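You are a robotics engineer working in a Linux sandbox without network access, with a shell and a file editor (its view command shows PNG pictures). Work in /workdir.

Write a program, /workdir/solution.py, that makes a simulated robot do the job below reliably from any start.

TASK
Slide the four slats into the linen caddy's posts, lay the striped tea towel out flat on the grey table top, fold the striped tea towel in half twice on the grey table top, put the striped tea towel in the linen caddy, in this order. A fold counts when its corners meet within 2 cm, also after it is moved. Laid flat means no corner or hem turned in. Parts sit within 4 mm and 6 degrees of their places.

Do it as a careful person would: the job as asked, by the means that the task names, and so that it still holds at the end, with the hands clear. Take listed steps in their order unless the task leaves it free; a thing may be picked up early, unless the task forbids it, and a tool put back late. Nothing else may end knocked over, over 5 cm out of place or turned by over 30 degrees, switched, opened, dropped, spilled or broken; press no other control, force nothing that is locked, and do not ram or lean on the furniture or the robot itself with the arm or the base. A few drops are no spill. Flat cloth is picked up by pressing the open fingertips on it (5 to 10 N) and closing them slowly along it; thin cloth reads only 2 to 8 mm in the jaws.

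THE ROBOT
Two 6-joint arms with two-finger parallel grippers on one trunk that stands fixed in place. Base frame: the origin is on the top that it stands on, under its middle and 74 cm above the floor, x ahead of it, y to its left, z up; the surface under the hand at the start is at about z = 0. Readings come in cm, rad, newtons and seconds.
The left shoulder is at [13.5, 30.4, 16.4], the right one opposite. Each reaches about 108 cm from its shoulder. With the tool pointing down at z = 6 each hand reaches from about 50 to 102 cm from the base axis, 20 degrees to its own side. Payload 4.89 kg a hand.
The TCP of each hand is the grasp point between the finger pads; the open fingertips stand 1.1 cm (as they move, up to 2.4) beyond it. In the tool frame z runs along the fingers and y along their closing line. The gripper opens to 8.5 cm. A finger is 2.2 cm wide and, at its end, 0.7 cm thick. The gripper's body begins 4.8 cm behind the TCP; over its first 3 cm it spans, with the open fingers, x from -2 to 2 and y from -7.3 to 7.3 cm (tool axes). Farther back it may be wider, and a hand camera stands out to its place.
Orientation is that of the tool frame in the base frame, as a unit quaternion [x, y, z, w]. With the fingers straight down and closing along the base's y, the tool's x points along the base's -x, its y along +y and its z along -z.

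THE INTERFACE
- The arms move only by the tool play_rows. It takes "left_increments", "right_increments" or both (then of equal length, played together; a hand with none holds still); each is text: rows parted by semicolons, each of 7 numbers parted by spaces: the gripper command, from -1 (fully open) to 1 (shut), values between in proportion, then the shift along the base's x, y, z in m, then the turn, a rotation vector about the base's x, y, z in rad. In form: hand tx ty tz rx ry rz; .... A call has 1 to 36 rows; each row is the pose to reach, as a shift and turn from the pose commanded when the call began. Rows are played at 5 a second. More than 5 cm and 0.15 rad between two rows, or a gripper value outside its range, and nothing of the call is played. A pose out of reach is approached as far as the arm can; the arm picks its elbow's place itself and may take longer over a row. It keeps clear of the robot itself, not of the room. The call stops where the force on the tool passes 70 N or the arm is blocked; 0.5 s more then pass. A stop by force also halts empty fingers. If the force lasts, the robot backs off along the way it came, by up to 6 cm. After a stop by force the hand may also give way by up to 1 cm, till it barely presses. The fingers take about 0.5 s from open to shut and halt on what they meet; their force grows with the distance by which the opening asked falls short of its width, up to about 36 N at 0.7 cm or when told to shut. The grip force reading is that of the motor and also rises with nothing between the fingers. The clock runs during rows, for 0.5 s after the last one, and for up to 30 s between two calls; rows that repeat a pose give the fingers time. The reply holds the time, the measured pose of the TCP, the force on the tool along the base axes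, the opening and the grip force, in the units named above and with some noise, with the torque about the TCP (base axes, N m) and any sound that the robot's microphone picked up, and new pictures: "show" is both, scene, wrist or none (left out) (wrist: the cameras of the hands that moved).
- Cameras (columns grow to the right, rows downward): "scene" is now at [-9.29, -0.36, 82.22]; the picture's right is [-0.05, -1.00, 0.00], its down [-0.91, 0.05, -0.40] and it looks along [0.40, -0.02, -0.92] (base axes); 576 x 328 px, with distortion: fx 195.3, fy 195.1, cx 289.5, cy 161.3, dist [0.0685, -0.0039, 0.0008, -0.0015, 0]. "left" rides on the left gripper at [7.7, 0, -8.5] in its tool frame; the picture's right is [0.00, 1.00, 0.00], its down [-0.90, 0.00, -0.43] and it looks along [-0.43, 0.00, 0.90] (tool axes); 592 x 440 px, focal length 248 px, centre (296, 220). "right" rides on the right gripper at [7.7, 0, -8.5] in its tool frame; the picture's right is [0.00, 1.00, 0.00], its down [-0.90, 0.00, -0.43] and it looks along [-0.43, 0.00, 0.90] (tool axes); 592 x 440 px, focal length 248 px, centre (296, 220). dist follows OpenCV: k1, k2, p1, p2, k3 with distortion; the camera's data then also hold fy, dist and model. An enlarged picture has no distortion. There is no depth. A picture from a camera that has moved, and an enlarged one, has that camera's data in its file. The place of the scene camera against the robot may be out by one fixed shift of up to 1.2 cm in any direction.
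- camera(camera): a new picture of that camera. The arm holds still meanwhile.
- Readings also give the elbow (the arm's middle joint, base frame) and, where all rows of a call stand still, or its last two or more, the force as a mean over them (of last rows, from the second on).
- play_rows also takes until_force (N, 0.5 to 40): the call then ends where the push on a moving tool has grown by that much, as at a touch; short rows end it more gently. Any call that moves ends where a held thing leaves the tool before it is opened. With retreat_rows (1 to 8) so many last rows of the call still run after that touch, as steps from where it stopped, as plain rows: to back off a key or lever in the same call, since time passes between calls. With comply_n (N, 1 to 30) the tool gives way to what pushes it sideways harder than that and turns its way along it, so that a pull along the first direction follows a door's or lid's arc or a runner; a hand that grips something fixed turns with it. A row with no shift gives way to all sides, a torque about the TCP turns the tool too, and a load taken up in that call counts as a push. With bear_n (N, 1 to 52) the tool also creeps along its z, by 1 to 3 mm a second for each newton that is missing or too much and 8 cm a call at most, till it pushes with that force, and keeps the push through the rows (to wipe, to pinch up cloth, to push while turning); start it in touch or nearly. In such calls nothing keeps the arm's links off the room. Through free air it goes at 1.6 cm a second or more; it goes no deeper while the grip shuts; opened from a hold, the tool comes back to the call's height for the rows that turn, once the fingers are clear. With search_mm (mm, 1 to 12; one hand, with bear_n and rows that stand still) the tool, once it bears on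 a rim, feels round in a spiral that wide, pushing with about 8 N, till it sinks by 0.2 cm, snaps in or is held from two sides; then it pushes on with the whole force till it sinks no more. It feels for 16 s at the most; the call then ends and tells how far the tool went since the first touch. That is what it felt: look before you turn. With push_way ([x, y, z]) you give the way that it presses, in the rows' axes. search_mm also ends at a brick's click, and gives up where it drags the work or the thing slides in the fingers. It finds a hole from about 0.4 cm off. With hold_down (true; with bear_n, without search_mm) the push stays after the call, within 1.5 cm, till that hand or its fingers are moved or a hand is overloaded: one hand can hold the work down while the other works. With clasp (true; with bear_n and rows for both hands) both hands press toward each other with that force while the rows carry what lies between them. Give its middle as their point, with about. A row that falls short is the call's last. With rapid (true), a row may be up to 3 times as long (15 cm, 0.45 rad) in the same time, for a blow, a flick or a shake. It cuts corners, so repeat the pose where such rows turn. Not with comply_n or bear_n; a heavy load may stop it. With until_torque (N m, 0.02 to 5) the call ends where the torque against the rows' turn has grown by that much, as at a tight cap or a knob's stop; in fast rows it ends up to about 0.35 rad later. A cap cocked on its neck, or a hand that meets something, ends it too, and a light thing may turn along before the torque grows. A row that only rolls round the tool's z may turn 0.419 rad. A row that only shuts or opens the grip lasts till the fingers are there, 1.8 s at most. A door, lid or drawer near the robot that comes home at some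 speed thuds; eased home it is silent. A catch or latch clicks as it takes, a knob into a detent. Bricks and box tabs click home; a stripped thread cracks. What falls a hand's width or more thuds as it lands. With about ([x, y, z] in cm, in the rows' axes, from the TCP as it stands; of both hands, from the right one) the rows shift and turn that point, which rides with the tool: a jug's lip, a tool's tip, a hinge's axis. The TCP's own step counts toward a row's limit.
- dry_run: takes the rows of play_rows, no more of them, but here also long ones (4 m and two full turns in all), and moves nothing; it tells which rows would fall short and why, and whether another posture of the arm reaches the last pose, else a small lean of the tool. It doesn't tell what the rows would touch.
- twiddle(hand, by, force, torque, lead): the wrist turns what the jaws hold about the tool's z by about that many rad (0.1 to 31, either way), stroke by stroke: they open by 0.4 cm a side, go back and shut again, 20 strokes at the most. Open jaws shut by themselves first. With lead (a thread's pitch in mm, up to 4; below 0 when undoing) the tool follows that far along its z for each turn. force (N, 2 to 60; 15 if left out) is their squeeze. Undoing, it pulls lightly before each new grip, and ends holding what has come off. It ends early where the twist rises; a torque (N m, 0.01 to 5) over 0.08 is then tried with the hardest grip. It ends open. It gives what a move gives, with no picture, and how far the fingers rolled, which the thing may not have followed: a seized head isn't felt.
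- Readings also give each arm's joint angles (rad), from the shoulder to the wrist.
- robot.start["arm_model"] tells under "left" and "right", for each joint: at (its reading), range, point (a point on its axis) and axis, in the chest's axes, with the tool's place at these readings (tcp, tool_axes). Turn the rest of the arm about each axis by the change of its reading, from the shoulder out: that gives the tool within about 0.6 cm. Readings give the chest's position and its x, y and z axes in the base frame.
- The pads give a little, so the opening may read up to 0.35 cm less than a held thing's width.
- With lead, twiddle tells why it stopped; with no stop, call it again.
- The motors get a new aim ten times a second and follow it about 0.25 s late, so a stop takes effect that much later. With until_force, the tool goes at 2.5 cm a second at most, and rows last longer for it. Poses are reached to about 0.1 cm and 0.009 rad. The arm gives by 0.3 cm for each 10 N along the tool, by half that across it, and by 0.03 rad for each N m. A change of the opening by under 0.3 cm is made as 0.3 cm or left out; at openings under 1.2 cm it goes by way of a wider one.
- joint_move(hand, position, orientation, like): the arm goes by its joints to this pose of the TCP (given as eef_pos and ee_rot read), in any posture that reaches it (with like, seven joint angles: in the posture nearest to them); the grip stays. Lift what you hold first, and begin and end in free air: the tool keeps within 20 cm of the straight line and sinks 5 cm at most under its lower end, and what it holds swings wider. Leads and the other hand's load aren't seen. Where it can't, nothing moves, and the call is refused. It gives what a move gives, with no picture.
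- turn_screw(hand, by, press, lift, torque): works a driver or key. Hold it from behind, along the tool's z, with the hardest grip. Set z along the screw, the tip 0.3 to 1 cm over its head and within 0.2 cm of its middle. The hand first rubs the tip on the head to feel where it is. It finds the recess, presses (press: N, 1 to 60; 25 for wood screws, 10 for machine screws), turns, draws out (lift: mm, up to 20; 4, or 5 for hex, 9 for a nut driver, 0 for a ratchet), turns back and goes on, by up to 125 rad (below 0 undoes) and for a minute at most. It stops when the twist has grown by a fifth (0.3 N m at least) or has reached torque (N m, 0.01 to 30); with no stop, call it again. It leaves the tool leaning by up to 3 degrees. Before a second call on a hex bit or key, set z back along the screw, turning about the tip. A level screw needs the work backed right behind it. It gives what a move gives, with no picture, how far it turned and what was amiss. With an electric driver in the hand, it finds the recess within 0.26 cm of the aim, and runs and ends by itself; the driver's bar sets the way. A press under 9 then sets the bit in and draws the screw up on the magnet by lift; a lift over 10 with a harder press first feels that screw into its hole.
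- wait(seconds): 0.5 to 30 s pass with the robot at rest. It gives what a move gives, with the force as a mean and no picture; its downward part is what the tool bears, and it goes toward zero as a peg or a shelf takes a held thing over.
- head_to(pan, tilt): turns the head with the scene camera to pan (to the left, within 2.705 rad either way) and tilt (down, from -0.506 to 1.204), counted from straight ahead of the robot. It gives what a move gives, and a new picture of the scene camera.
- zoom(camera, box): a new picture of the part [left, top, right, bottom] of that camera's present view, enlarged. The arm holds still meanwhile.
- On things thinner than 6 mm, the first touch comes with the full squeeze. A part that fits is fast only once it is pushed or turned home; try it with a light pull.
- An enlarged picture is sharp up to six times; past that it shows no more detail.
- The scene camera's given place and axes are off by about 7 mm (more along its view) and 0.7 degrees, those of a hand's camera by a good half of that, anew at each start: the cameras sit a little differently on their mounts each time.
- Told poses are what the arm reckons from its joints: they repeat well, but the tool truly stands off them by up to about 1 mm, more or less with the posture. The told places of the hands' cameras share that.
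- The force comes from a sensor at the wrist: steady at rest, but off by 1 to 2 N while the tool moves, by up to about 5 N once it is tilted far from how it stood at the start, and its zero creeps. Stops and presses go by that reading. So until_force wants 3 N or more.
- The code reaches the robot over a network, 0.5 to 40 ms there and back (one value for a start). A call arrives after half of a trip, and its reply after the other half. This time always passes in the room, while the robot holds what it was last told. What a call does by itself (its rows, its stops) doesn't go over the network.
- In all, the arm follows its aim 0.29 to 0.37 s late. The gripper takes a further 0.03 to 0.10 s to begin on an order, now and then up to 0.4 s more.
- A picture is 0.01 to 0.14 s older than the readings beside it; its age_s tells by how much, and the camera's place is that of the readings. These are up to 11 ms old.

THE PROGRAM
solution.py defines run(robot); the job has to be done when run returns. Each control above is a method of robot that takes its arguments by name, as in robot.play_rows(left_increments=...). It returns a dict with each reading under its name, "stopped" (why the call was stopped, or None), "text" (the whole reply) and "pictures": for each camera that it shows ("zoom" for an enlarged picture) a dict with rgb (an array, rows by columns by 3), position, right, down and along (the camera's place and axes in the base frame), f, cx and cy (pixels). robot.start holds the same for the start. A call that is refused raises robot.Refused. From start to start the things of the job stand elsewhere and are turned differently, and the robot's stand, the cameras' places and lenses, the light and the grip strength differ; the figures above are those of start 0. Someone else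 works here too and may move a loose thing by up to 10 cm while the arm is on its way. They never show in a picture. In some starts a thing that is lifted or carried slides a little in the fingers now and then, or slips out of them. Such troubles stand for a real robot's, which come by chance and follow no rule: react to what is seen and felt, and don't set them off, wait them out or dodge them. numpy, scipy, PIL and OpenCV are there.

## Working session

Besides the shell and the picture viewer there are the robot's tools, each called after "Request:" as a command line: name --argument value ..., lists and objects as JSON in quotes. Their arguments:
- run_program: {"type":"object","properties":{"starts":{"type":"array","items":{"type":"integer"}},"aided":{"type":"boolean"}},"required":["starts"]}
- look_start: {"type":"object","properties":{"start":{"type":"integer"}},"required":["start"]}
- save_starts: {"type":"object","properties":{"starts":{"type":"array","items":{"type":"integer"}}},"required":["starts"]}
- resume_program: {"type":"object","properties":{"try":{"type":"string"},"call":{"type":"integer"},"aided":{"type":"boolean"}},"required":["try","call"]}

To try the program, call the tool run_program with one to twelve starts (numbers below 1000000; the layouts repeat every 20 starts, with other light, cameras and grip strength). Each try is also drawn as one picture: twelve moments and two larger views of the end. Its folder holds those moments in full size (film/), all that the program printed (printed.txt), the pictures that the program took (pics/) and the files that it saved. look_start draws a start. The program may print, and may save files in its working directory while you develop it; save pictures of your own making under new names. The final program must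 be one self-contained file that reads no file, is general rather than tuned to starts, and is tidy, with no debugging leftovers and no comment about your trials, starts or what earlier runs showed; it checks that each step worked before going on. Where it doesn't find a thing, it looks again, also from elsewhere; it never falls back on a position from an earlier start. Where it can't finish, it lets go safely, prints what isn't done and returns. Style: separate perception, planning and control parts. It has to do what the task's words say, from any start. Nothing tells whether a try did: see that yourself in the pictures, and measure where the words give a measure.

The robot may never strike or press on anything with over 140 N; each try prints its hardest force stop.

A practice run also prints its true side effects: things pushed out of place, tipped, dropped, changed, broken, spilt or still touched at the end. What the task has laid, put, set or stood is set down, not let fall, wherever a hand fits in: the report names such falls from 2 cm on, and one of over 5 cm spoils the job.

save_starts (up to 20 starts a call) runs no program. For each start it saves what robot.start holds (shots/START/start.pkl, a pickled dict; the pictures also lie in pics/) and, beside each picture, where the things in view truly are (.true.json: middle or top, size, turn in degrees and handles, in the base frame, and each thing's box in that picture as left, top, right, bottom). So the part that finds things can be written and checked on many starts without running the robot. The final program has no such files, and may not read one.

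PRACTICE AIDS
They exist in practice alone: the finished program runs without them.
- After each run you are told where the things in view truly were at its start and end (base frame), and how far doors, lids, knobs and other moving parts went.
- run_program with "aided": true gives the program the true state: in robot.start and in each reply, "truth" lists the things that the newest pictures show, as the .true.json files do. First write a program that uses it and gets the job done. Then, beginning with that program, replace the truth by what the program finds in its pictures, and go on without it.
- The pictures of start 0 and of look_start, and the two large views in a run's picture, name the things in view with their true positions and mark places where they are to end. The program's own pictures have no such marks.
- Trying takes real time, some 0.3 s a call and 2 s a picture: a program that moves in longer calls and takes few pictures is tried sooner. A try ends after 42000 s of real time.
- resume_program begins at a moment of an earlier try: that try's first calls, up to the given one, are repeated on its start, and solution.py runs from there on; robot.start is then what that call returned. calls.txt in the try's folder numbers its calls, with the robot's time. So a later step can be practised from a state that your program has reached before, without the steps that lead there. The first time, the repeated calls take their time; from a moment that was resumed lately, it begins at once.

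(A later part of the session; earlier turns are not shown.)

```bash
cd /workdir && for s in 140 141 142 145; do echo "=== $s"; grep -E "TOWEL|SETBACK|STAGE|find_room|TEST \{|hem_ends|first_holds|tighten" runs/071_start$s/log.txt | cut -c1-170 | sed 's/oblong//' | awk '/hem_ends/{print "   hem_ends", ($3=="None"?"None":"yes"); next} /first_holds/{print "   first_holds"; next} {print}'; cat runs/071_start$s/printed.txt | head -20; done
```

```text
=== 140
STAGE slats 135
TEST {'aside': 4.7, 'stow_aside': 3.9, 'over': 1.5, 'rim': 3.0, 'off': 0.4}
  > find_room Room(66.625, -60.825, BP([49.04 16.52 -0.  ] y6.93)[0. 0.]) (0.0s)
TOWEL  area 0.21 size [13.06 17.64 18.24 14.62] uneven 5.4  [[35.6, -10.6], [48.2, -7.2], [53.2, -24.1], [35.0, -25.2]] [([52.9, -24.1], 0.71), ([56.8, -17.5], 0.4)
   hem_ends None
   first_holds
TOWEL  area 0.41 size [ 8.45 47.66  4.57 43.88] uneven 6.7  [[43.2, -14.9], [51.4, -12.6], [45.2, -59.8], [40.8, -58.7]] [([51.1, -12.5], 1.06)]
#162 t=249.4 /spread/keep_trying/flatten/lay_out/tighten/rest | l [48.01, -3.23, 38.43] y-89.9 F[0.0, -0.7, -0.4] T[0.08, -0.02, 0.04] op0.25 | r [48.03, -44.64, 38.41] y
#163 t=250.3 ying/flatten/lay_out/tighten/carry/lead/complete | l [48.03, -2.83, 38.43] y-89.9 F[-0.1, -0.4, -0.3] T[0.02, -0.02, 0.05] op0.25 | r [48.03, -45.03, 38.43] 
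#164 t=251.1 ying/flatten/lay_out/tighten/carry/lead/complete | l [47.98, -2.41, 38.42] y-89.9 F[-0.1, -0.6, -0.2] T[0.05, -0.02, 0.06] op0.25 | r [48.0, -45.43, 38.41] y
#165 t=251.9 ying/flatten/lay_out/tighten/carry/lead/complete | l [47.98, -2.02, 38.4] y-89.9 F[-0.4, -0.8, -0.1] T[0.05, -0.05, 0.04] op0.25 | r [47.96, -45.86, 38.39] y
#166 t=252.8 ying/flatten/lay_out/tighten/carry/lead/complete | l [47.99, -1.61, 38.43] y-89.9 F[0.1, -1.0, 0.0] T[0.05, 0.0, 0.07] op0.25 | r [48.04, -46.26, 38.36] y89.
#167 t=253.6 ying/flatten/lay_out/tighten/carry/lead/complete | l [48.0, -1.24, 38.39] y-89.9 F[-0.1, -1.2, 0.0] T[0.02, -0.04, 0.05] op0.25 | r [48.0, -46.59, 38.37] y89
#168 t=254.4 ying/flatten/lay_out/tighten/carry/lead/complete | l [48.03, -0.82, 38.38] y-89.9 F[-0.3, -1.6, 0.0] T[0.0, -0.07, 0.05] op0.25 | r [47.97, -47.0, 38.42] y89
#169 t=255.2 ying/flatten/lay_out/tighten/carry/lead/complete | l [47.96, -0.44, 38.45] y-89.9 F[0.2, -2.3, -0.1] T[0.03, 0.01, 0.06] op0.25 | r [48.06, -47.41, 38.42] y8
  > tighten 47.004 (0.0s)
TOWEL  area 0.57 size [25.98 27.08 25.78 46.96] uneven 5.3  [[34.9, -10.7], [57.5, -23.6], [54.9, -50.5], [30.0, -57.4]] [([54.8, -50.4], 1.07), ([57.5, -23.9], 1.0
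   hem_ends yes
#189 t=306.5 /spread/keep_trying/flatten/lay_out/tighten/rest | l [47.94, -4.67, 38.42] y-89.8 F[-0.6, -0.3, -0.2] T[0.05, -0.08, 0.04] op0.25 | r [47.97, -43.2, 38.41] y
#190 t=307.3 ying/flatten/lay_out/tighten/carry/lead/complete | l [47.98, -4.21, 38.43] y-89.8 F[-0.3, -0.6, -0.1] T[0.09, -0.03, 0.03] op0.25 | r [47.98, -43.62, 38.4] y
#191 t=308.3 ying/flatten/lay_out/tighten/carry/lead/complete | l [48.0, -3.84, 38.52] y-89.8 F[0.2, -0.5, -0.2] T[0.06, 0.03, 0.05] op0.25 | r [47.92, -44.01, 38.38] y89
#192 t=309.1 ying/flatten/lay_out/tighten/carry/lead/complete | l [48.0, -3.42, 38.46] y-89.8 F[-0.4, -0.3, -0.4] T[0.01, -0.06, 0.05] op0.25 | r [47.99, -44.46, 38.45] y
#193 t=309.9 ying/flatten/lay_out/tighten/carry/lead/complete | l [48.02, -3.06, 38.48] y-89.8 F[0.0, -1.0, -0.1] T[0.02, -0.01, 0.05] op0.25 | r [47.96, -44.77, 38.44] y
#194 t=310.8 ying/flatten/lay_out/tighten/carry/lead/complete | l [48.05, -2.78, 38.45] y-89.8 F[0.1, -4.1, -0.1] T[0.02, 0.0, 0.05] op0.25 | r [47.97, -45.05, 38.42] y89
  > tighten 42.471 (0.0s)
TOWEL  area 1.02 size [30.51 45.92 31.51 45.93] uneven 1.3  [[32.0, -12.6], [62.4, -11.0], [64.4, -56.9], [33.0, -58.5]] [([33.1, -58.4], 0.98), ([64.3, -56.8], 1.0
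   hem_ends yes
TOWEL  area 1.02 size [31.17 45.18 31.39 45.95] uneven 1.2  [[31.7, -13.3], [62.8, -11.4], [65.2, -56.5], [33.9, -59.2]] [([34.2, -59.2], 1.03), ([65.2, -56.2], 0.9
TOWEL  area 1.02 size [30.84 45.4  30.4  45.98] uneven 1.3  [[32.0, -14.4], [62.7, -11.5], [66.1, -56.8], [35.9, -60.2]] [([36.0, -60.1], 1.02), ([66.1, -56.5], 0.7
   first_holds
TOWEL  area 0.40 size [ 5.85 54.08  2.21 53.08] uneven 11.6  [[48.7, -6.8], [54.6, -7.0], [45.0, -60.2], [42.9, -59.5]] [([54.3, -6.9], 1.02), ([48.8, -6.9], 0.65),
#266 t=478.4 /spread/keep_trying/flatten/lay_out/tighten/rest | l [48.0, -3.15, 38.43] y-90.3 F[-0.1, 0.2, -0.9] T[-0.03, -0.03, -0.04] op0.22 | r [47.94, -51.02, 38.69] 
#267 t=479.2 ying/flatten/lay_out/tighten/carry/lead/complete | l [48.01, -2.75, 38.43] y-90.3 F[-0.3, 0.0, -0.7] T[-0.02, -0.04, -0.03] op0.22 | r [47.92, -51.44, 38.66]
#268 t=480.1 ying/flatten/lay_out/tighten/carry/lead/complete | l [48.05, -2.32, 38.38] y-90.3 F[-0.6, -0.1, -0.3] T[-0.02, -0.09, -0.03] op0.22 | r [47.91, -51.86, 38.63
#269 t=480.9 ying/flatten/lay_out/tighten/carry/lead/complete | l [48.06, -1.94, 38.38] y-90.3 F[0.0, 0.0, -0.5] T[-0.05, -0.01, -0.02] op0.22 | r [48.01, -52.27, 38.66] 
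#270 t=481.7 ying/flatten/lay_out/tighten/carry/lead/complete | l [48.07, -1.54, 38.46] y-90.3 F[-0.5, 0.0, -0.9] T[-0.09, -0.08, -0.03] op0.22 | r [47.95, -52.68, 38.62]
#271 t=482.6 ying/flatten/lay_out/tighten/carry/lead/complete | l [48.0, -1.17, 38.4] y-90.3 F[-0.2, -0.5, -0.4] T[-0.03, -0.04, -0.04] op0.22 | r [47.95, -53.07, 38.63] 
#272 t=483.4 ying/flatten/lay_out/tighten/carry/lead/complete | l [48.02, -0.78, 38.37] y-90.3 F[-0.5, -0.9, -0.2] T[-0.01, -0.06, -0.03] op0.22 | r [47.95, -53.46, 38.61
#273 t=484.2 ying/flatten/lay_out/tighten/carry/lead/complete | l [48.03, -0.36, 38.37] y-90.3 F[-0.6, -1.3, -0.8] T[-0.02, -0.08, -0.03] op0.22 | r [47.91, -53.86, 38.62
  > tighten 53.365 (0.0s)
TOWEL  area 0.58 size [30.04 18.84 29.01 54.38] uneven 5.5  [[34.2, -0.8], [58.4, -18.5], [57.7, -37.4], [34.8, -55.1]] [([35.1, -55.2], 0.61), ([57.8, -36.8], 1.03
   hem_ends yes
#294 t=541.6 /spread/keep_trying/flatten/lay_out/tighten/rest | l [48.07, -4.94, 38.47] y-90.1 F[-0.4, -0.2, -1.0] T[0.04, -0.07, -0.04] op0.22 | r [47.95, -43.1, 38.45] 
#295 t=542.4 ying/flatten/lay_out/tighten/carry/lead/complete | l [48.11, -4.49, 38.46] y-90.1 F[-0.6, -0.5, -0.5] T[0.08, -0.09, -0.04] op0.22 | r [47.91, -43.54, 38.43]
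#296 t=543.2 ying/flatten/lay_out/tighten/carry/lead/complete | l [48.1, -4.16, 38.53] y-90.1 F[-0.4, 0.3, -0.4] T[-0.03, -0.07, -0.03] op0.22 | r [47.99, -43.91, 38.41] 
#297 t=544.1 ying/flatten/lay_out/tighten/carry/lead/complete | l [48.14, -3.77, 38.51] y-90.1 F[-0.7, -0.3, -0.7] T[0.05, -0.1, -0.02] op0.22 | r [47.97, -44.31, 38.41] 
#298 t=544.9 ying/flatten/lay_out/tighten/carry/lead/complete | l [48.06, -3.36, 38.5] y-90.1 F[-0.5, -0.7, -0.5] T[0.06, -0.08, -0.04] op0.22 | r [47.94, -44.7, 38.4] y9
#299 t=545.7 ying/flatten/lay_out/tighten/carry/lead/complete | l [48.04, -2.99, 38.47] y-90.1 F[-0.6, -2.5, -0.7] T[0.0, -0.1, -0.03] op0.22 | r [47.9, -45.06, 38.39] y9
  > tighten 42.092 (0.0s)
TOWEL  area 1.02 size [30.77 45.96 31.27 46.09] uneven 1.4  [[34.1, -12.5], [64.9, -13.9], [64.0, -59.9], [32.7, -58.6]] [([32.9, -58.5], 0.9), ([63.7, -59.9], 1.02
   hem_ends yes
#326 t=603.6 /spread/keep_trying/flatten/lay_out/tighten/rest | l [48.15, -3.52, 38.4] y-90.1 F[-0.1, 0.0, -1.1] T[-0.01, -0.04, -0.02] op0.14 | r [47.94, -44.53, 38.41] 
#327 t=604.5 ying/flatten/lay_out/tighten/carry/lead/complete | l [48.13, -3.12, 38.42] y-90.1 F[-0.3, -0.3, -1.1] T[0.01, -0.05, -0.01] op0.14 | r [47.91, -44.95, 38.42]
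#328 t=605.3 ying/flatten/lay_out/tighten/carry/lead/complete | l [48.17, -2.77, 38.44] y-90.1 F[-0.3, -0.8, -1.0] T[-0.05, -0.09, -0.01] op0.14 | r [47.99, -45.33, 38.42
#329 t=606.1 ying/flatten/lay_out/tighten/carry/lead/complete | l [48.12, -2.41, 38.46] y-90.1 F[-0.1, -3.3, -1.0] T[-0.09, -0.02, -0.01] op0.14 | r [47.98, -45.65, 38.39
  > tighten 43.467 (0.0s)
TOWEL  area 1.02 size [28.92 45.81 31.18 45.9 ] uneven 2.5  [[34.8, -11.7], [63.7, -10.5], [64.0, -56.3], [32.8, -57.6]] [([32.9, -57.5], 1.0), ([63.8, -56.2], 1.0)
   hem_ends yes
#347 t=650.8 /spread/keep_trying/flatten/lay_out/tighten/rest | l [48.1, -4.01, 38.41] y-89.7 F[0.5, 0.1, -1.0] T[-0.01, 0.04, 0.01] op0.25 | r [47.97, -44.05, 38.4] y89.
#348 t=651.6 ying/flatten/lay_out/tighten/carry/lead/complete | l [48.12, -3.63, 38.48] y-89.6 F[0.0, -0.3, -1.1] T[0.02, -0.05, 0.03] op0.25 | r [47.95, -44.55, 38.4] y8
#349 t=652.4 ying/flatten/lay_out/tighten/carry/lead/complete | l [48.12, -3.25, 38.48] y-89.6 F[-0.2, -1.3, -1.0] T[-0.05, -0.07, 0.01] op0.25 | r [47.94, -44.85, 38.37]
  > tighten 41.718 (0.0s)
TOWEL  area 1.03 size [31.07 45.95 31.13 46.33] uneven 1.2  [[33.3, -12.4], [64.4, -13.1], [64.3, -59.1], [33.2, -58.7]] [([33.3, -58.6], 0.94), ([64.0, -59.2], 1.0
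   hem_ends yes
#375 t=709.0 /spread/keep_trying/flatten/lay_out/tighten/rest | l [48.17, -3.48, 38.49] y-89.8 F[0.0, 0.4, -1.2] T[-0.08, -0.01, 0.03] op0.22 | r [47.91, -44.7, 38.42] y8
#376 t=709.8 ying/flatten/lay_out/tighten/carry/lead/complete | l [48.19, -3.09, 38.48] y-89.8 F[-0.1, -0.1, -1.1] T[-0.04, -0.04, 0.03] op0.22 | r [47.98, -45.04, 38.43]
#377 t=710.6 ying/flatten/lay_out/tighten/carry/lead/complete | l [48.12, -2.7, 38.46] y-89.8 F[-0.2, -2.2, -0.9] T[-0.08, -0.04, 0.05] op0.22 | r [47.97, -45.41, 38.42] 
  > tighten 42.837 (0.0s)
TOWEL  area 1.03 size [31.01 46.18 31.14 46.24] uneven 1.5  [[31.3, -12.4], [62.3, -10.4], [64.3, -56.6], [33.2, -58.6]] [([33.3, -58.5], 0.98), ([64.2, -56.5], 1.0
STAGE flat 388
TOWEL  area 0.53 size [15.7  46.04 15.35 47.17] uneven 1.0  [[47.1, -9.6], [62.8, -10.5], [63.5, -56.5], [48.1, -56.7]] [([63.3, -56.4], 1.02)]
STAGE fold1 402
TOWEL  area 0.51 size [15.91 43.13 15.89 44.91] uneven 0.9  [[48.8, -15.5], [64.7, -17.2], [63.0, -60.3], [47.1, -60.3]] [([62.9, -60.2], 1.07)]
TOWEL  area 0.28 size [17.34 22.56 17.41 22.76] uneven 0.9  [[49.0, -15.4], [66.2, -17.5], [65.2, -40.1], [47.9, -38.1]] [([65.1, -39.9], 1.02), ([66.1, -17.6], 0.7
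STAGE fold2 428
TOWEL caddy area 0.26 size [22.57 16.36 22.99 13.53] uneven 1.6  [[36.5, 20.6], [57.9, 27.8], [62.8, 12.2], [40.3, 7.6]] [([36.6, 20.5], 0.77), ([58.2, 27.4], 0.85)
STAGE stowed 459
Setback: the towel is not in the fingers
Setback: the towel is not in the fingers
=== 141
STAGE slats 132
TEST {'aside': 4.7, 'stow_aside': 3.9, 'over': 1.5, 'rim': 3.6, 'off': 0.4}
  > find_room Room(66.625, -70.575, BP([46.35  8.23 -0.  ] y0.88)[0. 0.]) (0.0s)
TOWEL  area 0.21 size [12.61 18.29 18.49 14.6 ] uneven 5.6  [[35.6, -20.4], [47.6, -16.5], [53.5, -33.8], [35.0, -35.0]] [([53.0, -34.0], 0.94), ([57.2, -27.6], 0.4
   hem_ends None
   first_holds
TOWEL  area 0.45 size [ 7.   50.56  3.24 48.1 ] uneven 11.4  [[49.7, -18.0], [56.7, -17.5], [45.8, -66.9], [42.8, -65.6]] [([56.6, -17.6], 1.0), ([34.9, -40.5], 0.6
#155 t=245.6 /spread/keep_trying/flatten/lay_out/tighten/rest | l [47.99, -9.93, 38.45] y-89.9 F[0.4, -0.5, -1.0] T[0.04, 0.06, 0.01] op0.19 | r [47.97, -54.28, 38.39] y9
#156 t=246.4 ying/flatten/lay_out/tighten/carry/lead/complete | l [47.99, -9.48, 38.42] y-89.9 F[1.3, -0.6, -0.5] T[0.05, 0.18, 0.02] op0.19 | r [47.95, -54.74, 38.39] y9
#157 t=247.3 ying/flatten/lay_out/tighten/carry/lead/complete | l [47.98, -9.15, 38.39] y-89.9 F[0.5, -1.2, 0.2] T[0.13, 0.09, 0.02] op0.19 | r [47.96, -55.08, 38.38] y90
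#158 t=248.2 ying/flatten/lay_out/tighten/carry/lead/complete | l [48.02, -8.72, 38.38] y-89.9 F[0.6, -0.7, -0.1] T[0.04, 0.08, 0.03] op0.19 | r [47.95, -55.51, 38.35] y9
#159 t=249.1 ying/flatten/lay_out/tighten/carry/lead/complete | l [47.99, -8.29, 38.39] y-89.9 F[0.4, -0.9, 0.2] T[0.05, 0.05, 0.01] op0.19 | r [47.97, -55.91, 38.41] y90
#160 t=250.0 ying/flatten/lay_out/tighten/carry/lead/complete | l [47.98, -7.92, 38.47] y-89.9 F[0.5, -0.9, -0.6] T[0.05, 0.07, 0.04] op0.19 | r [47.95, -56.31, 38.39] y9
#161 t=250.9 ying/flatten/lay_out/tighten/carry/lead/complete | l [48.0, -7.51, 38.44] y-89.9 F[0.2, -1.3, 0.3] T[0.06, 0.03, 0.02] op0.19 | r [47.94, -56.72, 38.37] y90.
#162 t=251.8 ying/flatten/lay_out/tighten/carry/lead/complete | l [48.04, -7.13, 38.39] y-89.9 F[1.1, -2.0, 0.1] T[0.12, 0.16, 0.04] op0.19 | r [47.95, -57.11, 38.37] y90
  > tighten 50.048 (0.0s)
TOWEL  area 0.60 size [29.49 22.78 30.24 50.67] uneven 6.3  [[33.4, -9.9], [59.3, -23.9], [58.9, -46.7], [32.0, -60.6]] [([58.9, -46.4], 1.03), ([59.3, -24.2], 1.05
   hem_ends yes
#180 t=301.1 /spread/keep_trying/flatten/lay_out/tighten/rest | l [47.97, -11.19, 38.45] y-89.8 F[0.2, -0.1, -0.5] T[0.0, 0.03, 0.0] op0.3 | r [47.93, -50.2, 38.42] y90.2
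#181 t=302.0 ying/flatten/lay_out/tighten/carry/lead/complete | l [47.95, -10.81, 38.47] y-89.8 F[0.6, -0.8, -0.2] T[0.1, 0.09, 0.0] op0.3 | r [47.93, -50.57, 38.4] y90.2
#182 t=302.9 ying/flatten/lay_out/tighten/carry/lead/complete | l [47.98, -10.4, 38.43] y-89.8 F[0.7, -1.1, 0.3] T[0.1, 0.09, 0.0] op0.3 | r [47.92, -50.99, 38.38] y90.2 
#183 t=303.8 ying/flatten/lay_out/tighten/carry/lead/complete | l [47.98, -10.01, 38.46] y-89.8 F[0.7, -2.9, 0.0] T[0.1, 0.1, 0.01] op0.3 | r [47.9, -51.38, 38.38] y90.2 
  > tighten 41.437 (0.0s)
TOWEL  area 1.00 size [30.52 46.37 31.76 43.66] uneven 1.8  [[30.9, -16.8], [61.2, -13.1], [65.1, -59.3], [33.4, -60.4]] [([33.5, -60.3], 1.01), ([65.0, -59.2], 0.9
   hem_ends yes
#203 t=361.4 /spread/keep_trying/flatten/lay_out/tighten/rest | l [47.97, -10.43, 38.45] y-89.5 F[1.6, -0.6, -0.3] T[0.07, 0.22, 0.02] op0.23 | r [47.92, -50.98, 38.41] y
#204 t=362.2 ying/flatten/lay_out/tighten/carry/lead/complete | l [48.01, -10.02, 38.45] y-89.4 F[0.2, -0.8, -0.8] T[0.07, 0.02, 0.03] op0.23 | r [47.91, -51.4, 38.4] y90
#205 t=363.1 ying/flatten/lay_out/tighten/carry/lead/complete | l [48.02, -9.65, 38.49] y-89.4 F[0.8, -1.2, 0.0] T[-0.02, 0.11, 0.05] op0.23 | r [47.91, -51.83, 38.39] y9
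#206 t=364.0 ying/flatten/lay_out/tighten/carry/lead/complete | l [48.01, -9.33, 38.44] y-89.5 F[0.9, -4.6, 0.0] T[-0.06, 0.11, 0.05] op0.23 | r [47.93, -52.06, 38.37] y9
  > tighten 43.016 (0.0s)
TOWEL  area 1.03 size [30.81 45.92 31.65 45.75] uneven 1.1  [[33.2, -13.3], [64.0, -12.4], [65.9, -58.3], [34.2, -59.0]] [([34.3, -58.9], 1.03), ([65.8, -58.2], 1.0
   hem_ends yes
TOWEL  area 1.02 size [30.84 45.8  31.27 45.88] uneven 1.2  [[35.1, -12.2], [65.9, -12.6], [65.9, -58.4], [34.7, -58.0]] [([34.8, -57.9], 1.04), ([65.8, -58.3], 1.0
#251 t=466.5 /spread/keep_trying/flatten/lay_out/tighten/rest | l [48.04, -10.29, 38.48] y-89.8 F[0.4, -0.2, 0.0] T[0.02, 0.04, -0.01] op0.19 | r [47.96, -51.2, 38.42] y9
#252 t=467.4 ying/flatten/lay_out/tighten/carry/lead/complete | l [48.03, -9.99, 38.47] y-89.8 F[-0.2, -0.9, -0.3] T[0.09, -0.03, 0.0] op0.19 | r [47.95, -51.62, 38.41] y
#253 t=468.3 ying/flatten/lay_out/tighten/carry/lead/complete | l [48.03, -9.6, 38.47] y-89.8 F[0.4, -2.0, -0.2] T[0.0, 0.05, 0.0] op0.19 | r [47.95, -51.99, 38.4] y90.0 
  > tighten 42.558 (0.0s)
TOWEL  area 0.91 size [28.51 45.96 28.7  45.2 ] uneven 1.9  [[31.8, -14.0], [60.3, -13.2], [60.1, -59.1], [31.4, -59.2]] [([59.8, -59.2], 1.03), ([60.0, -13.1], 1.0
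   hem_ends yes
#271 t=513.4 /spread/keep_trying/flatten/lay_out/tighten/rest | l [47.99, -10.55, 38.46] y-90.0 F[0.4, 0.0, -0.3] T[-0.03, 0.04, 0.02] op0.23 | r [47.96, -50.94, 38.37] y
#272 t=514.3 ying/flatten/lay_out/tighten/carry/lead/complete | l [48.02, -10.13, 38.43] y-90.0 F[0.0, 0.0, -0.1] T[-0.04, 0.0, 0.02] op0.23 | r [47.94, -51.36, 38.37] y8
#273 t=515.2 ying/flatten/lay_out/tighten/carry/lead/complete | l [48.01, -9.81, 38.4] y-90.0 F[0.0, -1.4, -0.4] T[0.02, -0.01, 0.03] op0.23 | r [47.94, -51.76, 38.36] y8
< truncated lines 124-291 >
...79, 38.38]
#501 t=1011.7 ying/flatten/lay_out/tighten/carry/lead/complete | l [48.09, -11.75, 38.44] y-89.1 F[0.8, -1.1, -0.7] T[0.17, 0.1, -0.02] op0.32 | r [47.99, -51.26, 38.36] 
#502 t=1012.6 ying/flatten/lay_out/tighten/carry/lead/complete | l [48.09, -11.39, 38.39] y-89.1 F[0.6, -1.2, -0.8] T[0.18, 0.06, -0.04] op0.32 | r [48.01, -51.6, 38.36] 
#503 t=1013.4 ying/flatten/lay_out/tighten/carry/lead/complete | l [48.08, -10.95, 38.43] y-89.1 F[0.4, -1.4, -0.9] T[0.15, 0.03, -0.01] op0.32 | r [48.01, -52.03, 38.36]
#504 t=1014.2 ying/flatten/lay_out/tighten/carry/lead/complete | l [48.18, -10.58, 38.51] y-89.1 F[0.6, -2.2, -1.0] T[0.14, 0.06, -0.02] op0.32 | r [48.0, -52.4, 38.35] y
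  > tighten 42.154 (0.0s)
TOWEL  area 1.00 size [30.32 46.36 30.13 44.01] uneven 1.9  [[28.8, -15.8], [58.7, -10.6], [63.9, -56.6], [34.0, -59.5]] [([34.0, -59.4], 1.06), ([63.8, -56.5], 1.0
   hem_ends yes
#523 t=1059.7 /spread/keep_trying/flatten/lay_out/tighten/rest | l [48.09, -11.41, 38.46] y-89.3 F[1.1, -1.0, -1.1] T[0.13, 0.14, 0.0] op0.2 | r [48.06, -51.53, 38.4] y89
#524 t=1060.5 ying/flatten/lay_out/tighten/carry/lead/complete | l [48.05, -11.07, 38.45] y-89.2 F[1.2, -0.8, -0.9] T[0.09, 0.14, 0.02] op0.2 | r [48.05, -51.97, 38.4] y8
#525 t=1061.4 ying/flatten/lay_out/tighten/carry/lead/complete | l [48.09, -10.67, 38.44] y-89.2 F[0.6, -3.3, -1.2] T[0.12, 0.07, 0.0] op0.2 | r [47.97, -52.29, 38.37] y8
  > tighten 42.041 (0.0s)
TOWEL  area 1.03 size [30.76 45.08 30.7  46.59] uneven 1.7  [[33.0, -13.4], [63.7, -15.6], [63.0, -60.6], [32.4, -60.0]] [([32.5, -59.9], 0.98), ([62.9, -60.5], 1.0
   hem_ends yes
#554 t=1127.7 /spread/keep_trying/flatten/lay_out/tighten/rest | l [48.15, -11.86, 38.45] y-88.9 F[0.8, -0.5, -1.4] T[0.06, 0.11, -0.09] op0.2 | r [48.03, -51.19, 38.4] y
#555 t=1128.5 ying/flatten/lay_out/tighten/carry/lead/complete | l [48.15, -11.48, 38.42] y-88.9 F[0.6, -1.9, -0.8] T[0.15, 0.06, -0.09] op0.2 | r [48.03, -51.55, 38.39] 
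#556 t=1129.3 ying/flatten/lay_out/tighten/carry/lead/complete | l [48.12, -11.11, 38.43] y-88.9 F[0.5, -4.8, -1.1] T[0.07, 0.05, -0.08] op0.2 | r [48.01, -51.94, 38.39] 
  > tighten 41.288 (0.0s)
SETBACK the towel doesn't come to lie flat
TEST {'aside': 4.7, 'stow_aside': 3.9, 'over': 1.5, 'rim': 3.6, 'off': 0.4}
Setback: the towel is not in the fingers
Setback: the towel is not in the fingers
Setback: the towel is not in the fingers
Setback: the towel is not in the fingers
ROUND FAILED the towel doesn't come to lie flat
=== 145
STAGE slats 135
TEST {'aside': 4.7, 'stow_aside': 3.9, 'over': 1.5, 'rim': 3.6, 'off': 0.4}
  > find_room Room(66.775, -70.875, BP([45.51  7.07 -0.  ] y-0.16)[-0.  0.]) (0.0s)
TOWEL  area 0.21 size [17.58 21.77  8.55 18.92] uneven 4.2  [[44.5, -15.8], [57.6, -27.5], [37.9, -36.6], [32.3, -30.2]] [([52.9, -34.3], 0.51), ([41.2, -20.3], 0.4
   hem_ends None
   first_holds
TOWEL  area 0.49 size [15.52 52.25  4.52 47.07] uneven 5.9  [[39.8, -23.0], [54.7, -18.7], [46.4, -70.3], [41.9, -70.0]] [([34.4, -32.7], 0.79)]
#161 t=258.8 /spread/keep_trying/flatten/lay_out/tighten/rest | l [48.07, -10.97, 38.45] y-90.1 F[0.4, 0.0, -1.5] T[-0.02, 0.08, -0.02] op0.17 | r [47.94, -54.17, 38.38] 
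#162 t=259.6 ying/flatten/lay_out/tighten/carry/lead/complete | l [48.03, -10.5, 38.43] y-90.1 F[-0.3, -0.8, -1.0] T[0.07, 0.0, -0.02] op0.17 | r [47.94, -54.6, 38.38] y9
#163 t=260.4 ying/flatten/lay_out/tighten/carry/lead/complete | l [48.06, -10.13, 38.33] y-90.1 F[-0.1, -0.8, -1.1] T[0.05, 0.0, -0.02] op0.17 | r [47.93, -54.96, 38.43] 
#164 t=261.3 ying/flatten/lay_out/tighten/carry/lead/complete | l [48.04, -9.71, 38.43] y-90.1 F[-0.3, -0.8, -1.1] T[0.04, -0.02, -0.03] op0.17 | r [47.95, -55.37, 38.41]
#165 t=262.1 ying/flatten/lay_out/tighten/carry/lead/complete | l [48.03, -9.37, 38.42] y-90.1 F[-0.2, -0.8, -1.6] T[0.0, -0.01, -0.03] op0.17 | r [47.95, -55.78, 38.38] 
#166 t=263.0 ying/flatten/lay_out/tighten/carry/lead/complete | l [48.03, -8.96, 38.41] y-90.1 F[-0.1, -1.9, -0.4] T[0.08, 0.01, -0.01] op0.17 | r [47.94, -56.18, 38.38] 
  > tighten 47.257 (0.0s)
TOWEL  area 0.61 size [22.   29.36 30.9  49.59] uneven 4.6  [[33.0, -7.4], [52.7, -17.0], [60.5, -45.4], [31.9, -57.0]] [([31.8, -56.7], 0.85), ([60.5, -45.1], 1.05
   hem_ends yes
#184 t=311.6 /spread/keep_trying/flatten/lay_out/tighten/rest | l [48.07, -11.55, 38.5] y-89.9 F[-1.0, -0.6, -1.3] T[0.07, -0.14, 0.01] op0.37 | r [47.94, -51.92, 38.39] 
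#185 t=312.4 ying/flatten/lay_out/tighten/carry/lead/complete | l [48.07, -11.23, 38.47] y-89.9 F[-0.4, -0.7, -1.2] T[0.07, -0.06, 0.03] op0.37 | r [47.92, -52.32, 38.38]
#186 t=313.2 ying/flatten/lay_out/tighten/carry/lead/complete | l [48.07, -10.79, 38.44] y-89.9 F[0.0, -1.4, -1.2] T[0.07, 0.01, 0.03] op0.37 | r [47.94, -52.73, 38.37] y
#187 t=314.1 ying/flatten/lay_out/tighten/carry/lead/complete | l [48.07, -10.41, 38.46] y-89.9 F[-0.2, -3.5, -0.4] T[0.09, -0.03, 0.02] op0.37 | r [47.94, -53.11, 38.48]
  > tighten 42.804 (0.0s)
TOWEL  area 0.77 size [21.37 41.64 31.5  46.8 ] uneven 2.8  [[32.1, -12.5], [53.4, -11.7], [64.1, -51.9], [33.5, -59.3]] [([33.5, -59.1], 0.88), ([64.0, -51.8], 1.0
   hem_ends yes
#205 t=363.6 /spread/keep_trying/flatten/lay_out/tighten/rest | l [48.08, -13.48, 38.46] y-89.8 F[-0.3, 0.6, -1.8] T[-0.08, -0.01, -0.04] op0.24 | r [47.93, -50.08, 38.39
#206 t=364.5 ying/flatten/lay_out/tighten/carry/lead/complete | l [48.08, -13.04, 38.48] y-89.8 F[-0.1, -0.3, -1.6] T[0.02, 0.0, -0.03] op0.24 | r [47.96, -50.52, 38.37] 
#207 t=365.3 ying/flatten/lay_out/tighten/carry/lead/complete | l [48.09, -12.67, 38.45] y-89.8 F[-0.5, -1.7, -0.9] T[0.01, -0.04, -0.02] op0.24 | r [47.97, -50.88, 38.46
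  > tighten 38.385 (0.0s)
TOWEL  area 0.84 size [30.06 38.79 31.44 39.73] uneven 1.4  [[30.8, -18.7], [60.8, -18.4], [65.9, -56.9], [34.5, -58.2]] [([34.4, -57.9], 1.06), ([65.6, -57.0], 1.0
   hem_ends yes
#225 t=417.1 /spread/keep_trying/flatten/lay_out/tighten/rest | l [48.12, -15.11, 38.46] y-89.7 F[0.2, 0.0, -1.0] T[0.02, 0.04, -0.02] op0.27 | r [47.95, -48.48, 38.42] y
#226 t=417.9 ying/flatten/lay_out/tighten/carry/lead/complete | l [48.09, -14.74, 38.39] y-89.7 F[-0.2, -0.6, -0.6] T[0.08, 0.0, -0.01] op0.27 | r [47.93, -48.9, 38.43] y
#227 t=418.7 ying/flatten/lay_out/tighten/carry/lead/complete | l [48.06, -14.42, 38.51] y-89.7 F[-0.5, -2.8, -0.1] T[-0.02, -0.05, 0.0] op0.27 | r [47.94, -49.25, 38.43]
  > tighten 35.064 (0.0s)
TOWEL  area 0.99 size [31.35 45.25 31.57 39.34] uneven 4.4  [[32.8, -20.4], [63.1, -12.6], [64.8, -57.9], [33.3, -59.7]] [([33.4, -59.6], 0.98), ([64.7, -57.7], 1.0
   first_holds
TOWEL  area 0.34 size [ 2.7  49.31  2.23 49.44] uneven 6.8  [[43.1, -18.0], [45.6, -18.9], [45.2, -68.2], [43.1, -67.5]] [([43.6, -17.9], 1.05)]
#259 t=499.2 /spread/keep_trying/flatten/lay_out/tighten/rest | l [48.02, -11.08, 38.41] y-89.6 F[-0.2, -0.8, -1.5] T[0.11, -0.02, -0.03] op0.24 | r [47.87, -54.3, 38.44]
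#260 t=500.1 ying/flatten/lay_out/tighten/carry/lead/complete | l [48.02, -10.62, 38.4] y-89.6 F[-0.5, -0.5, -0.7] T[0.06, -0.04, -0.04] op0.24 | r [47.87, -54.74, 38.41]
#261 t=500.9 ying/flatten/lay_out/tighten/carry/lead/complete | l [48.02, -10.29, 38.42] y-89.6 F[-0.4, -0.9, -1.0] T[0.11, -0.04, -0.01] op0.24 | r [47.92, -55.12, 38.4]
#262 t=501.7 ying/flatten/lay_out/tighten/carry/lead/complete | l [48.13, -9.88, 38.39] y-89.6 F[0.0, -0.3, -0.7] T[0.02, 0.01, -0.02] op0.24 | r [47.94, -55.58, 38.37] y
#263 t=502.6 ying/flatten/lay_out/tighten/carry/lead/complete | l [48.13, -9.5, 38.45] y-89.6 F[-0.3, 0.0, -0.6] T[-0.04, -0.04, -0.01] op0.24 | r [47.95, -55.92, 38.38] 
#264 t=503.4 ying/flatten/lay_out/tighten/carry/lead/complete | l [48.07, -9.12, 38.45] y-89.6 F[-0.1, -0.2, -1.0] T[-0.01, 0.01, 0.0] op0.24 | r [47.87, -56.29, 38.36] y
#265 t=504.2 ying/flatten/lay_out/tighten/carry/lead/complete | l [48.03, -8.71, 38.42] y-89.5 F[0.1, -0.9, -0.3] T[0.08, 0.02, -0.02] op0.24 | r [47.87, -56.73, 38.37] y
#266 t=505.1 ying/flatten/lay_out/tighten/carry/lead/complete | l [48.06, -8.28, 38.38] y-89.6 F[-0.3, -0.5, -0.5] T[0.02, -0.01, -0.02] op0.24 | r [47.88, -57.12, 38.38]
#267 t=506.0 ying/flatten/lay_out/tighten/carry/lead/complete | l [48.05, -7.82, 38.39] y-89.6 F[-0.5, -0.6, -0.8] T[0.03, -0.04, -0.02] op0.24 | r [47.9, -57.58, 38.4] y
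#268 t=506.9 ying/flatten/lay_out/tighten/carry/lead/complete | l [48.02, -7.52, 38.48] y-89.6 F[0.4, -0.9, -0.8] T[0.09, 0.09, -0.01] op0.24 | r [47.92, -57.9, 38.4] y90
#269 t=507.7 ying/flatten/lay_out/tighten/carry/lead/complete | l [48.03, -7.09, 38.46] y-89.6 F[0.2, -0.6, -0.7] T[-0.02, 0.04, 0.0] op0.24 | r [47.91, -58.36, 38.4] y90
#270 t=508.5 ying/flatten/lay_out/tighten/carry/lead/complete | l [48.1, -6.72, 38.42] y-89.6 F[0.0, -1.0, -0.5] T[0.0, 0.02, -0.01] op0.24 | r [47.95, -58.75, 38.36] y90
  > tighten 52.229 (0.0s)
TOWEL  area 0.54 size [24.83 22.49 29.   54.54] uneven 5.0  [[33.6, -8.6], [53.4, -23.6], [58.1, -45.6], [35.0, -63.2]] [([35.5, -63.3], 1.0), ([59.8, -43.5], 1.01)
   hem_ends None
   first_holds
TOWEL  area 0.41 size [13.93 49.45  0.42 49.13] uneven 7.2  [[31.8, -22.9], [45.6, -20.9], [44.6, -70.3], [44.2, -70.4]] [([45.3, -20.9], 0.91)]
#304 t=595.5 /spread/keep_trying/flatten/lay_out/tighten/rest | l [48.01, -11.69, 38.37] y-89.5 F[0.2, -0.3, -0.7] T[0.02, 0.04, 0.07] op0.17 | r [47.88, -51.89, 38.39] y
#305 t=596.3 ying/flatten/lay_out/tighten/carry/lead/complete | l [48.04, -11.27, 38.36] y-89.5 F[0.2, -0.7, -1.2] T[0.09, 0.04, 0.06] op0.17 | r [47.9, -52.22, 38.38] y9
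#306 t=597.1 ying/flatten/lay_out/tighten/carry/lead/complete | l [48.0, -10.84, 38.43] y-89.5 F[-0.1, 0.0, -1.4] T[-0.01, 0.0, 0.08] op0.17 | r [47.91, -52.65, 38.39] y9
#307 t=598.0 ying/flatten/lay_out/tighten/carry/lead/complete | l [47.99, -10.44, 38.39] y-89.5 F[-0.2, -0.6, -1.0] T[0.05, -0.01, 0.07] op0.17 | r [47.92, -53.08, 38.37]
#308 t=598.8 ying/flatten/lay_out/tighten/carry/lead/complete | l [48.03, -10.01, 38.38] y-89.5 F[-0.2, -0.5, -1.3] T[0.04, -0.02, 0.06] op0.17 | r [47.93, -53.49, 38.37]
#309 t=599.6 ying/flatten/lay_out/tighten/carry/lead/complete | l [48.02, -9.62, 38.37] y-89.5 F[-0.5, -0.7, -1.5] T[0.06, -0.06, 0.07] op0.17 | r [47.96, -53.89, 38.33] 
#310 t=600.5 ying/flatten/lay_out/tighten/carry/lead/complete | l [48.04, -9.3, 38.39] y-89.5 F[-0.1, -0.7, -0.7] T[0.07, 0.01, 0.05] op0.17 | r [47.95, -54.29, 38.33] y9
#311 t=601.3 ying/flatten/lay_out/tighten/carry/lead/complete | l [48.03, -8.86, 38.39] y-89.5 F[0.1, -0.6, -0.5] T[0.06, 0.02, 0.07] op0.17 | r [47.94, -54.68, 38.4] y90
#312 t=602.1 ying/flatten/lay_out/tighten/carry/lead/complete | l [48.04, -8.43, 38.35] y-89.5 F[0.3, -0.4, -1.0] T[0.01, 0.04, 0.07] op0.17 | r [47.94, -55.04, 38.37] y9
#313 t=603.0 ying/flatten/lay_out/tighten/carry/lead/complete | l [48.04, -8.07, 38.45] y-89.5 F[-0.4, -0.6, -0.8] T[0.01, -0.07, 0.07] op0.17 | r [47.86, -55.47, 38.36] 
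#314 t=603.8 ying/flatten/lay_out/tighten/carry/lead/complete | l [48.05, -7.64, 38.41] y-89.5 F[0.0, -1.1, -1.5] T[0.05, 0.0, 0.08] op0.17 | r [47.85, -55.89, 38.36] y90
#315 t=604.6 ying/flatten/lay_out/tighten/carry/lead/complete | l [48.03, -7.24, 38.41] y-89.5 F[-0.1, -1.3, -1.1] T[0.04, 0.0, 0.08] op0.17 | r [47.89, -56.29, 38.35] y9
  > tighten 49.179 (0.1s)
TOWEL  area 0.66 size [12.63 45.73 31.02 47.35] uneven 1.8  [[26.2, -15.0], [36.4, -7.5], [59.0, -47.3], [31.8, -62.1]] [([31.8, -61.9], 0.89), ([58.8, -47.5], 0.98
   hem_ends yes
#333 t=655.1 /spread/keep_trying/flatten/lay_out/tighten/rest | l [48.06, -11.83, 38.41] y-89.4 F[0.1, 0.4, -0.7] T[-0.08, 0.03, 0.05] op0.2 | r [47.9, -51.72, 38.42] y90
#334 t=655.9 ying/flatten/lay_out/tighten/carry/lead/complete | l [48.01, -11.46, 38.49] y-89.4 F[0.4, 0.0, -0.4] T[-0.03, 0.05, 0.05] op0.2 | r [47.9, -52.14, 38.38] y90
#335 t=656.8 ying/flatten/lay_out/tighten/carry/lead/complete | l [48.03, -11.08, 38.45] y-89.4 F[0.0, -1.6, -0.9] T[-0.01, 0.01, 0.06] op0.2 | r [47.88, -52.52, 38.39] y
  > tighten 41.655 (0.0s)
TOWEL  area 1.03 size [31.5  46.6  31.65 45.75] uneven 1.5  [[32.9, -14.3], [64.4, -13.7], [64.9, -60.3], [33.3, -60.0]] [([33.4, -59.9], 1.01), ([64.8, -60.2], 0.9
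   hem_ends yes
#361 t=721.6 /spread/keep_trying/flatten/lay_out/tighten/rest | l [48.07, -11.25, 38.44] y-89.0 F[0.0, 0.0, -0.8] T[-0.01, 0.0, 0.02] op0.2 | r [47.84, -52.31, 38.41] y90
#362 t=722.4 ying/flatten/lay_out/tighten/carry/lead/complete | l [48.04, -10.93, 38.42] y-89.0 F[-0.4, -0.8, -1.3] T[0.1, -0.06, 0.02] op0.2 | r [47.84, -52.73, 38.4] y9
#363 t=723.2 ying/flatten/lay_out/tighten/carry/lead/complete | l [48.08, -10.51, 38.49] y-89.0 F[-0.3, -1.4, -0.1] T[0.01, -0.05, 0.03] op0.2 | r [47.86, -53.14, 38.41] 
  > tighten 42.879 (0.0s)
TOWEL  area 0.98 size [30.27 45.92 31.35 44.36] uneven 0.9  [[30.8, -14.2], [61.0, -12.9], [63.9, -58.8], [32.5, -58.5]] [([32.6, -58.4], 1.06), ([63.8, -58.7], 1.0
   hem_ends yes
#383 t=777.1 /spread/keep_trying/flatten/lay_out/tighten/rest | l [48.12, -11.87, 38.43] y-89.1 F[-0.2, -0.4, -0.9] T[0.05, 0.0, 0.06] op0.2 | r [47.82, -51.85, 38.39] y8
#384 t=777.9 ying/flatten/lay_out/tighten/carry/lead/complete | l [48.1, -11.46, 38.42] y-89.1 F[0.5, -0.6, -0.2] T[0.06, 0.09, 0.05] op0.2 | r [47.85, -52.14, 38.38] y89
#385 t=778.8 ying/flatten/lay_out/tighten/carry/lead/complete | l [48.07, -11.14, 38.48] y-89.1 F[0.2, -1.3, -0.6] T[-0.15, 0.03, 0.05] op0.2 | r [47.85, -52.57, 38.39] y
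  > tighten 41.805 (0.0s)
TOWEL  area 1.03 size [31.01 45.97 31.63 45.72] uneven 1.3  [[33.0, -14.2], [64.0, -13.0], [64.8, -59.0], [33.2, -59.9]] [([33.3, -59.8], 1.01), ([64.7, -58.9], 1.0
   hem_ends yes
#410 t=840.5 /spread/keep_trying/flatten/lay_out/tighten/rest | l [48.2, -11.58, 38.42] y-89.0 F[-0.1, 0.7, -0.8] T[-0.09, 0.01, 0.01] op0.24 | r [47.77, -52.08, 38.4] y8
#411 t=841.4 ying/flatten/lay_out/tighten/carry/lead/complete | l [48.19, -11.17, 38.38] y-89.0 F[0.1, -0.4, -0.1] T[0.03, 0.03, 0.02] op0.24 | r [47.82, -52.44, 38.39] y
#412 t=842.2 ying/flatten/lay_out/tighten/carry/lead/complete | l [48.17, -10.79, 38.48] y-89.0 F[0.0, -1.4, 0.1] T[-0.01, 0.03, 0.03] op0.24 | r [47.81, -52.81, 38.36] y
  > tighten 42.409 (0.0s)
TOWEL  area 1.03 size [31.23 46.11 31.23 46.13] uneven 1.3  [[33.5, -13.4], [64.7, -15.0], [62.8, -61.1], [31.6, -59.5]] [([31.5, -59.2], 0.96), ([62.7, -61.0], 0.9
STAGE flat 423
TOWEL  area 0.53 size [15.71 46.22 15.36 46.97] uneven 0.6  [[49.1, -13.2], [64.7, -15.2], [62.5, -61.4], [47.1, -60.1]] [([62.4, -61.3], 0.73), ([64.6, -15.3], 1.0
STAGE fold1 435
TOWEL  area 0.50 size [15.7  43.29 15.94 44.59] uneven 0.5  [[49.4, -25.8], [65.1, -27.1], [65.2, -70.4], [49.2, -70.4]] [([65.0, -27.2], 1.06)]
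TOWEL  area 0.28 size [15.54 23.22 16.42 23.59] uneven 0.9  [[49.4, -25.8], [64.9, -27.1], [65.6, -50.3], [49.2, -49.4]] [([66.0, -49.6], 0.94), ([64.7, -27.2], 0.9
STAGE fold2 461
TOWEL caddy area 0.26 size [22.87 16.22 23.94 14.96] uneven 1.1  [[32.9, 14.3], [55.7, 16.1], [56.5, -0.1], [32.6, -0.6]] [([55.6, 16.0], 0.8), ([33.0, 14.2], 0.96)
STAGE stowed 492
```

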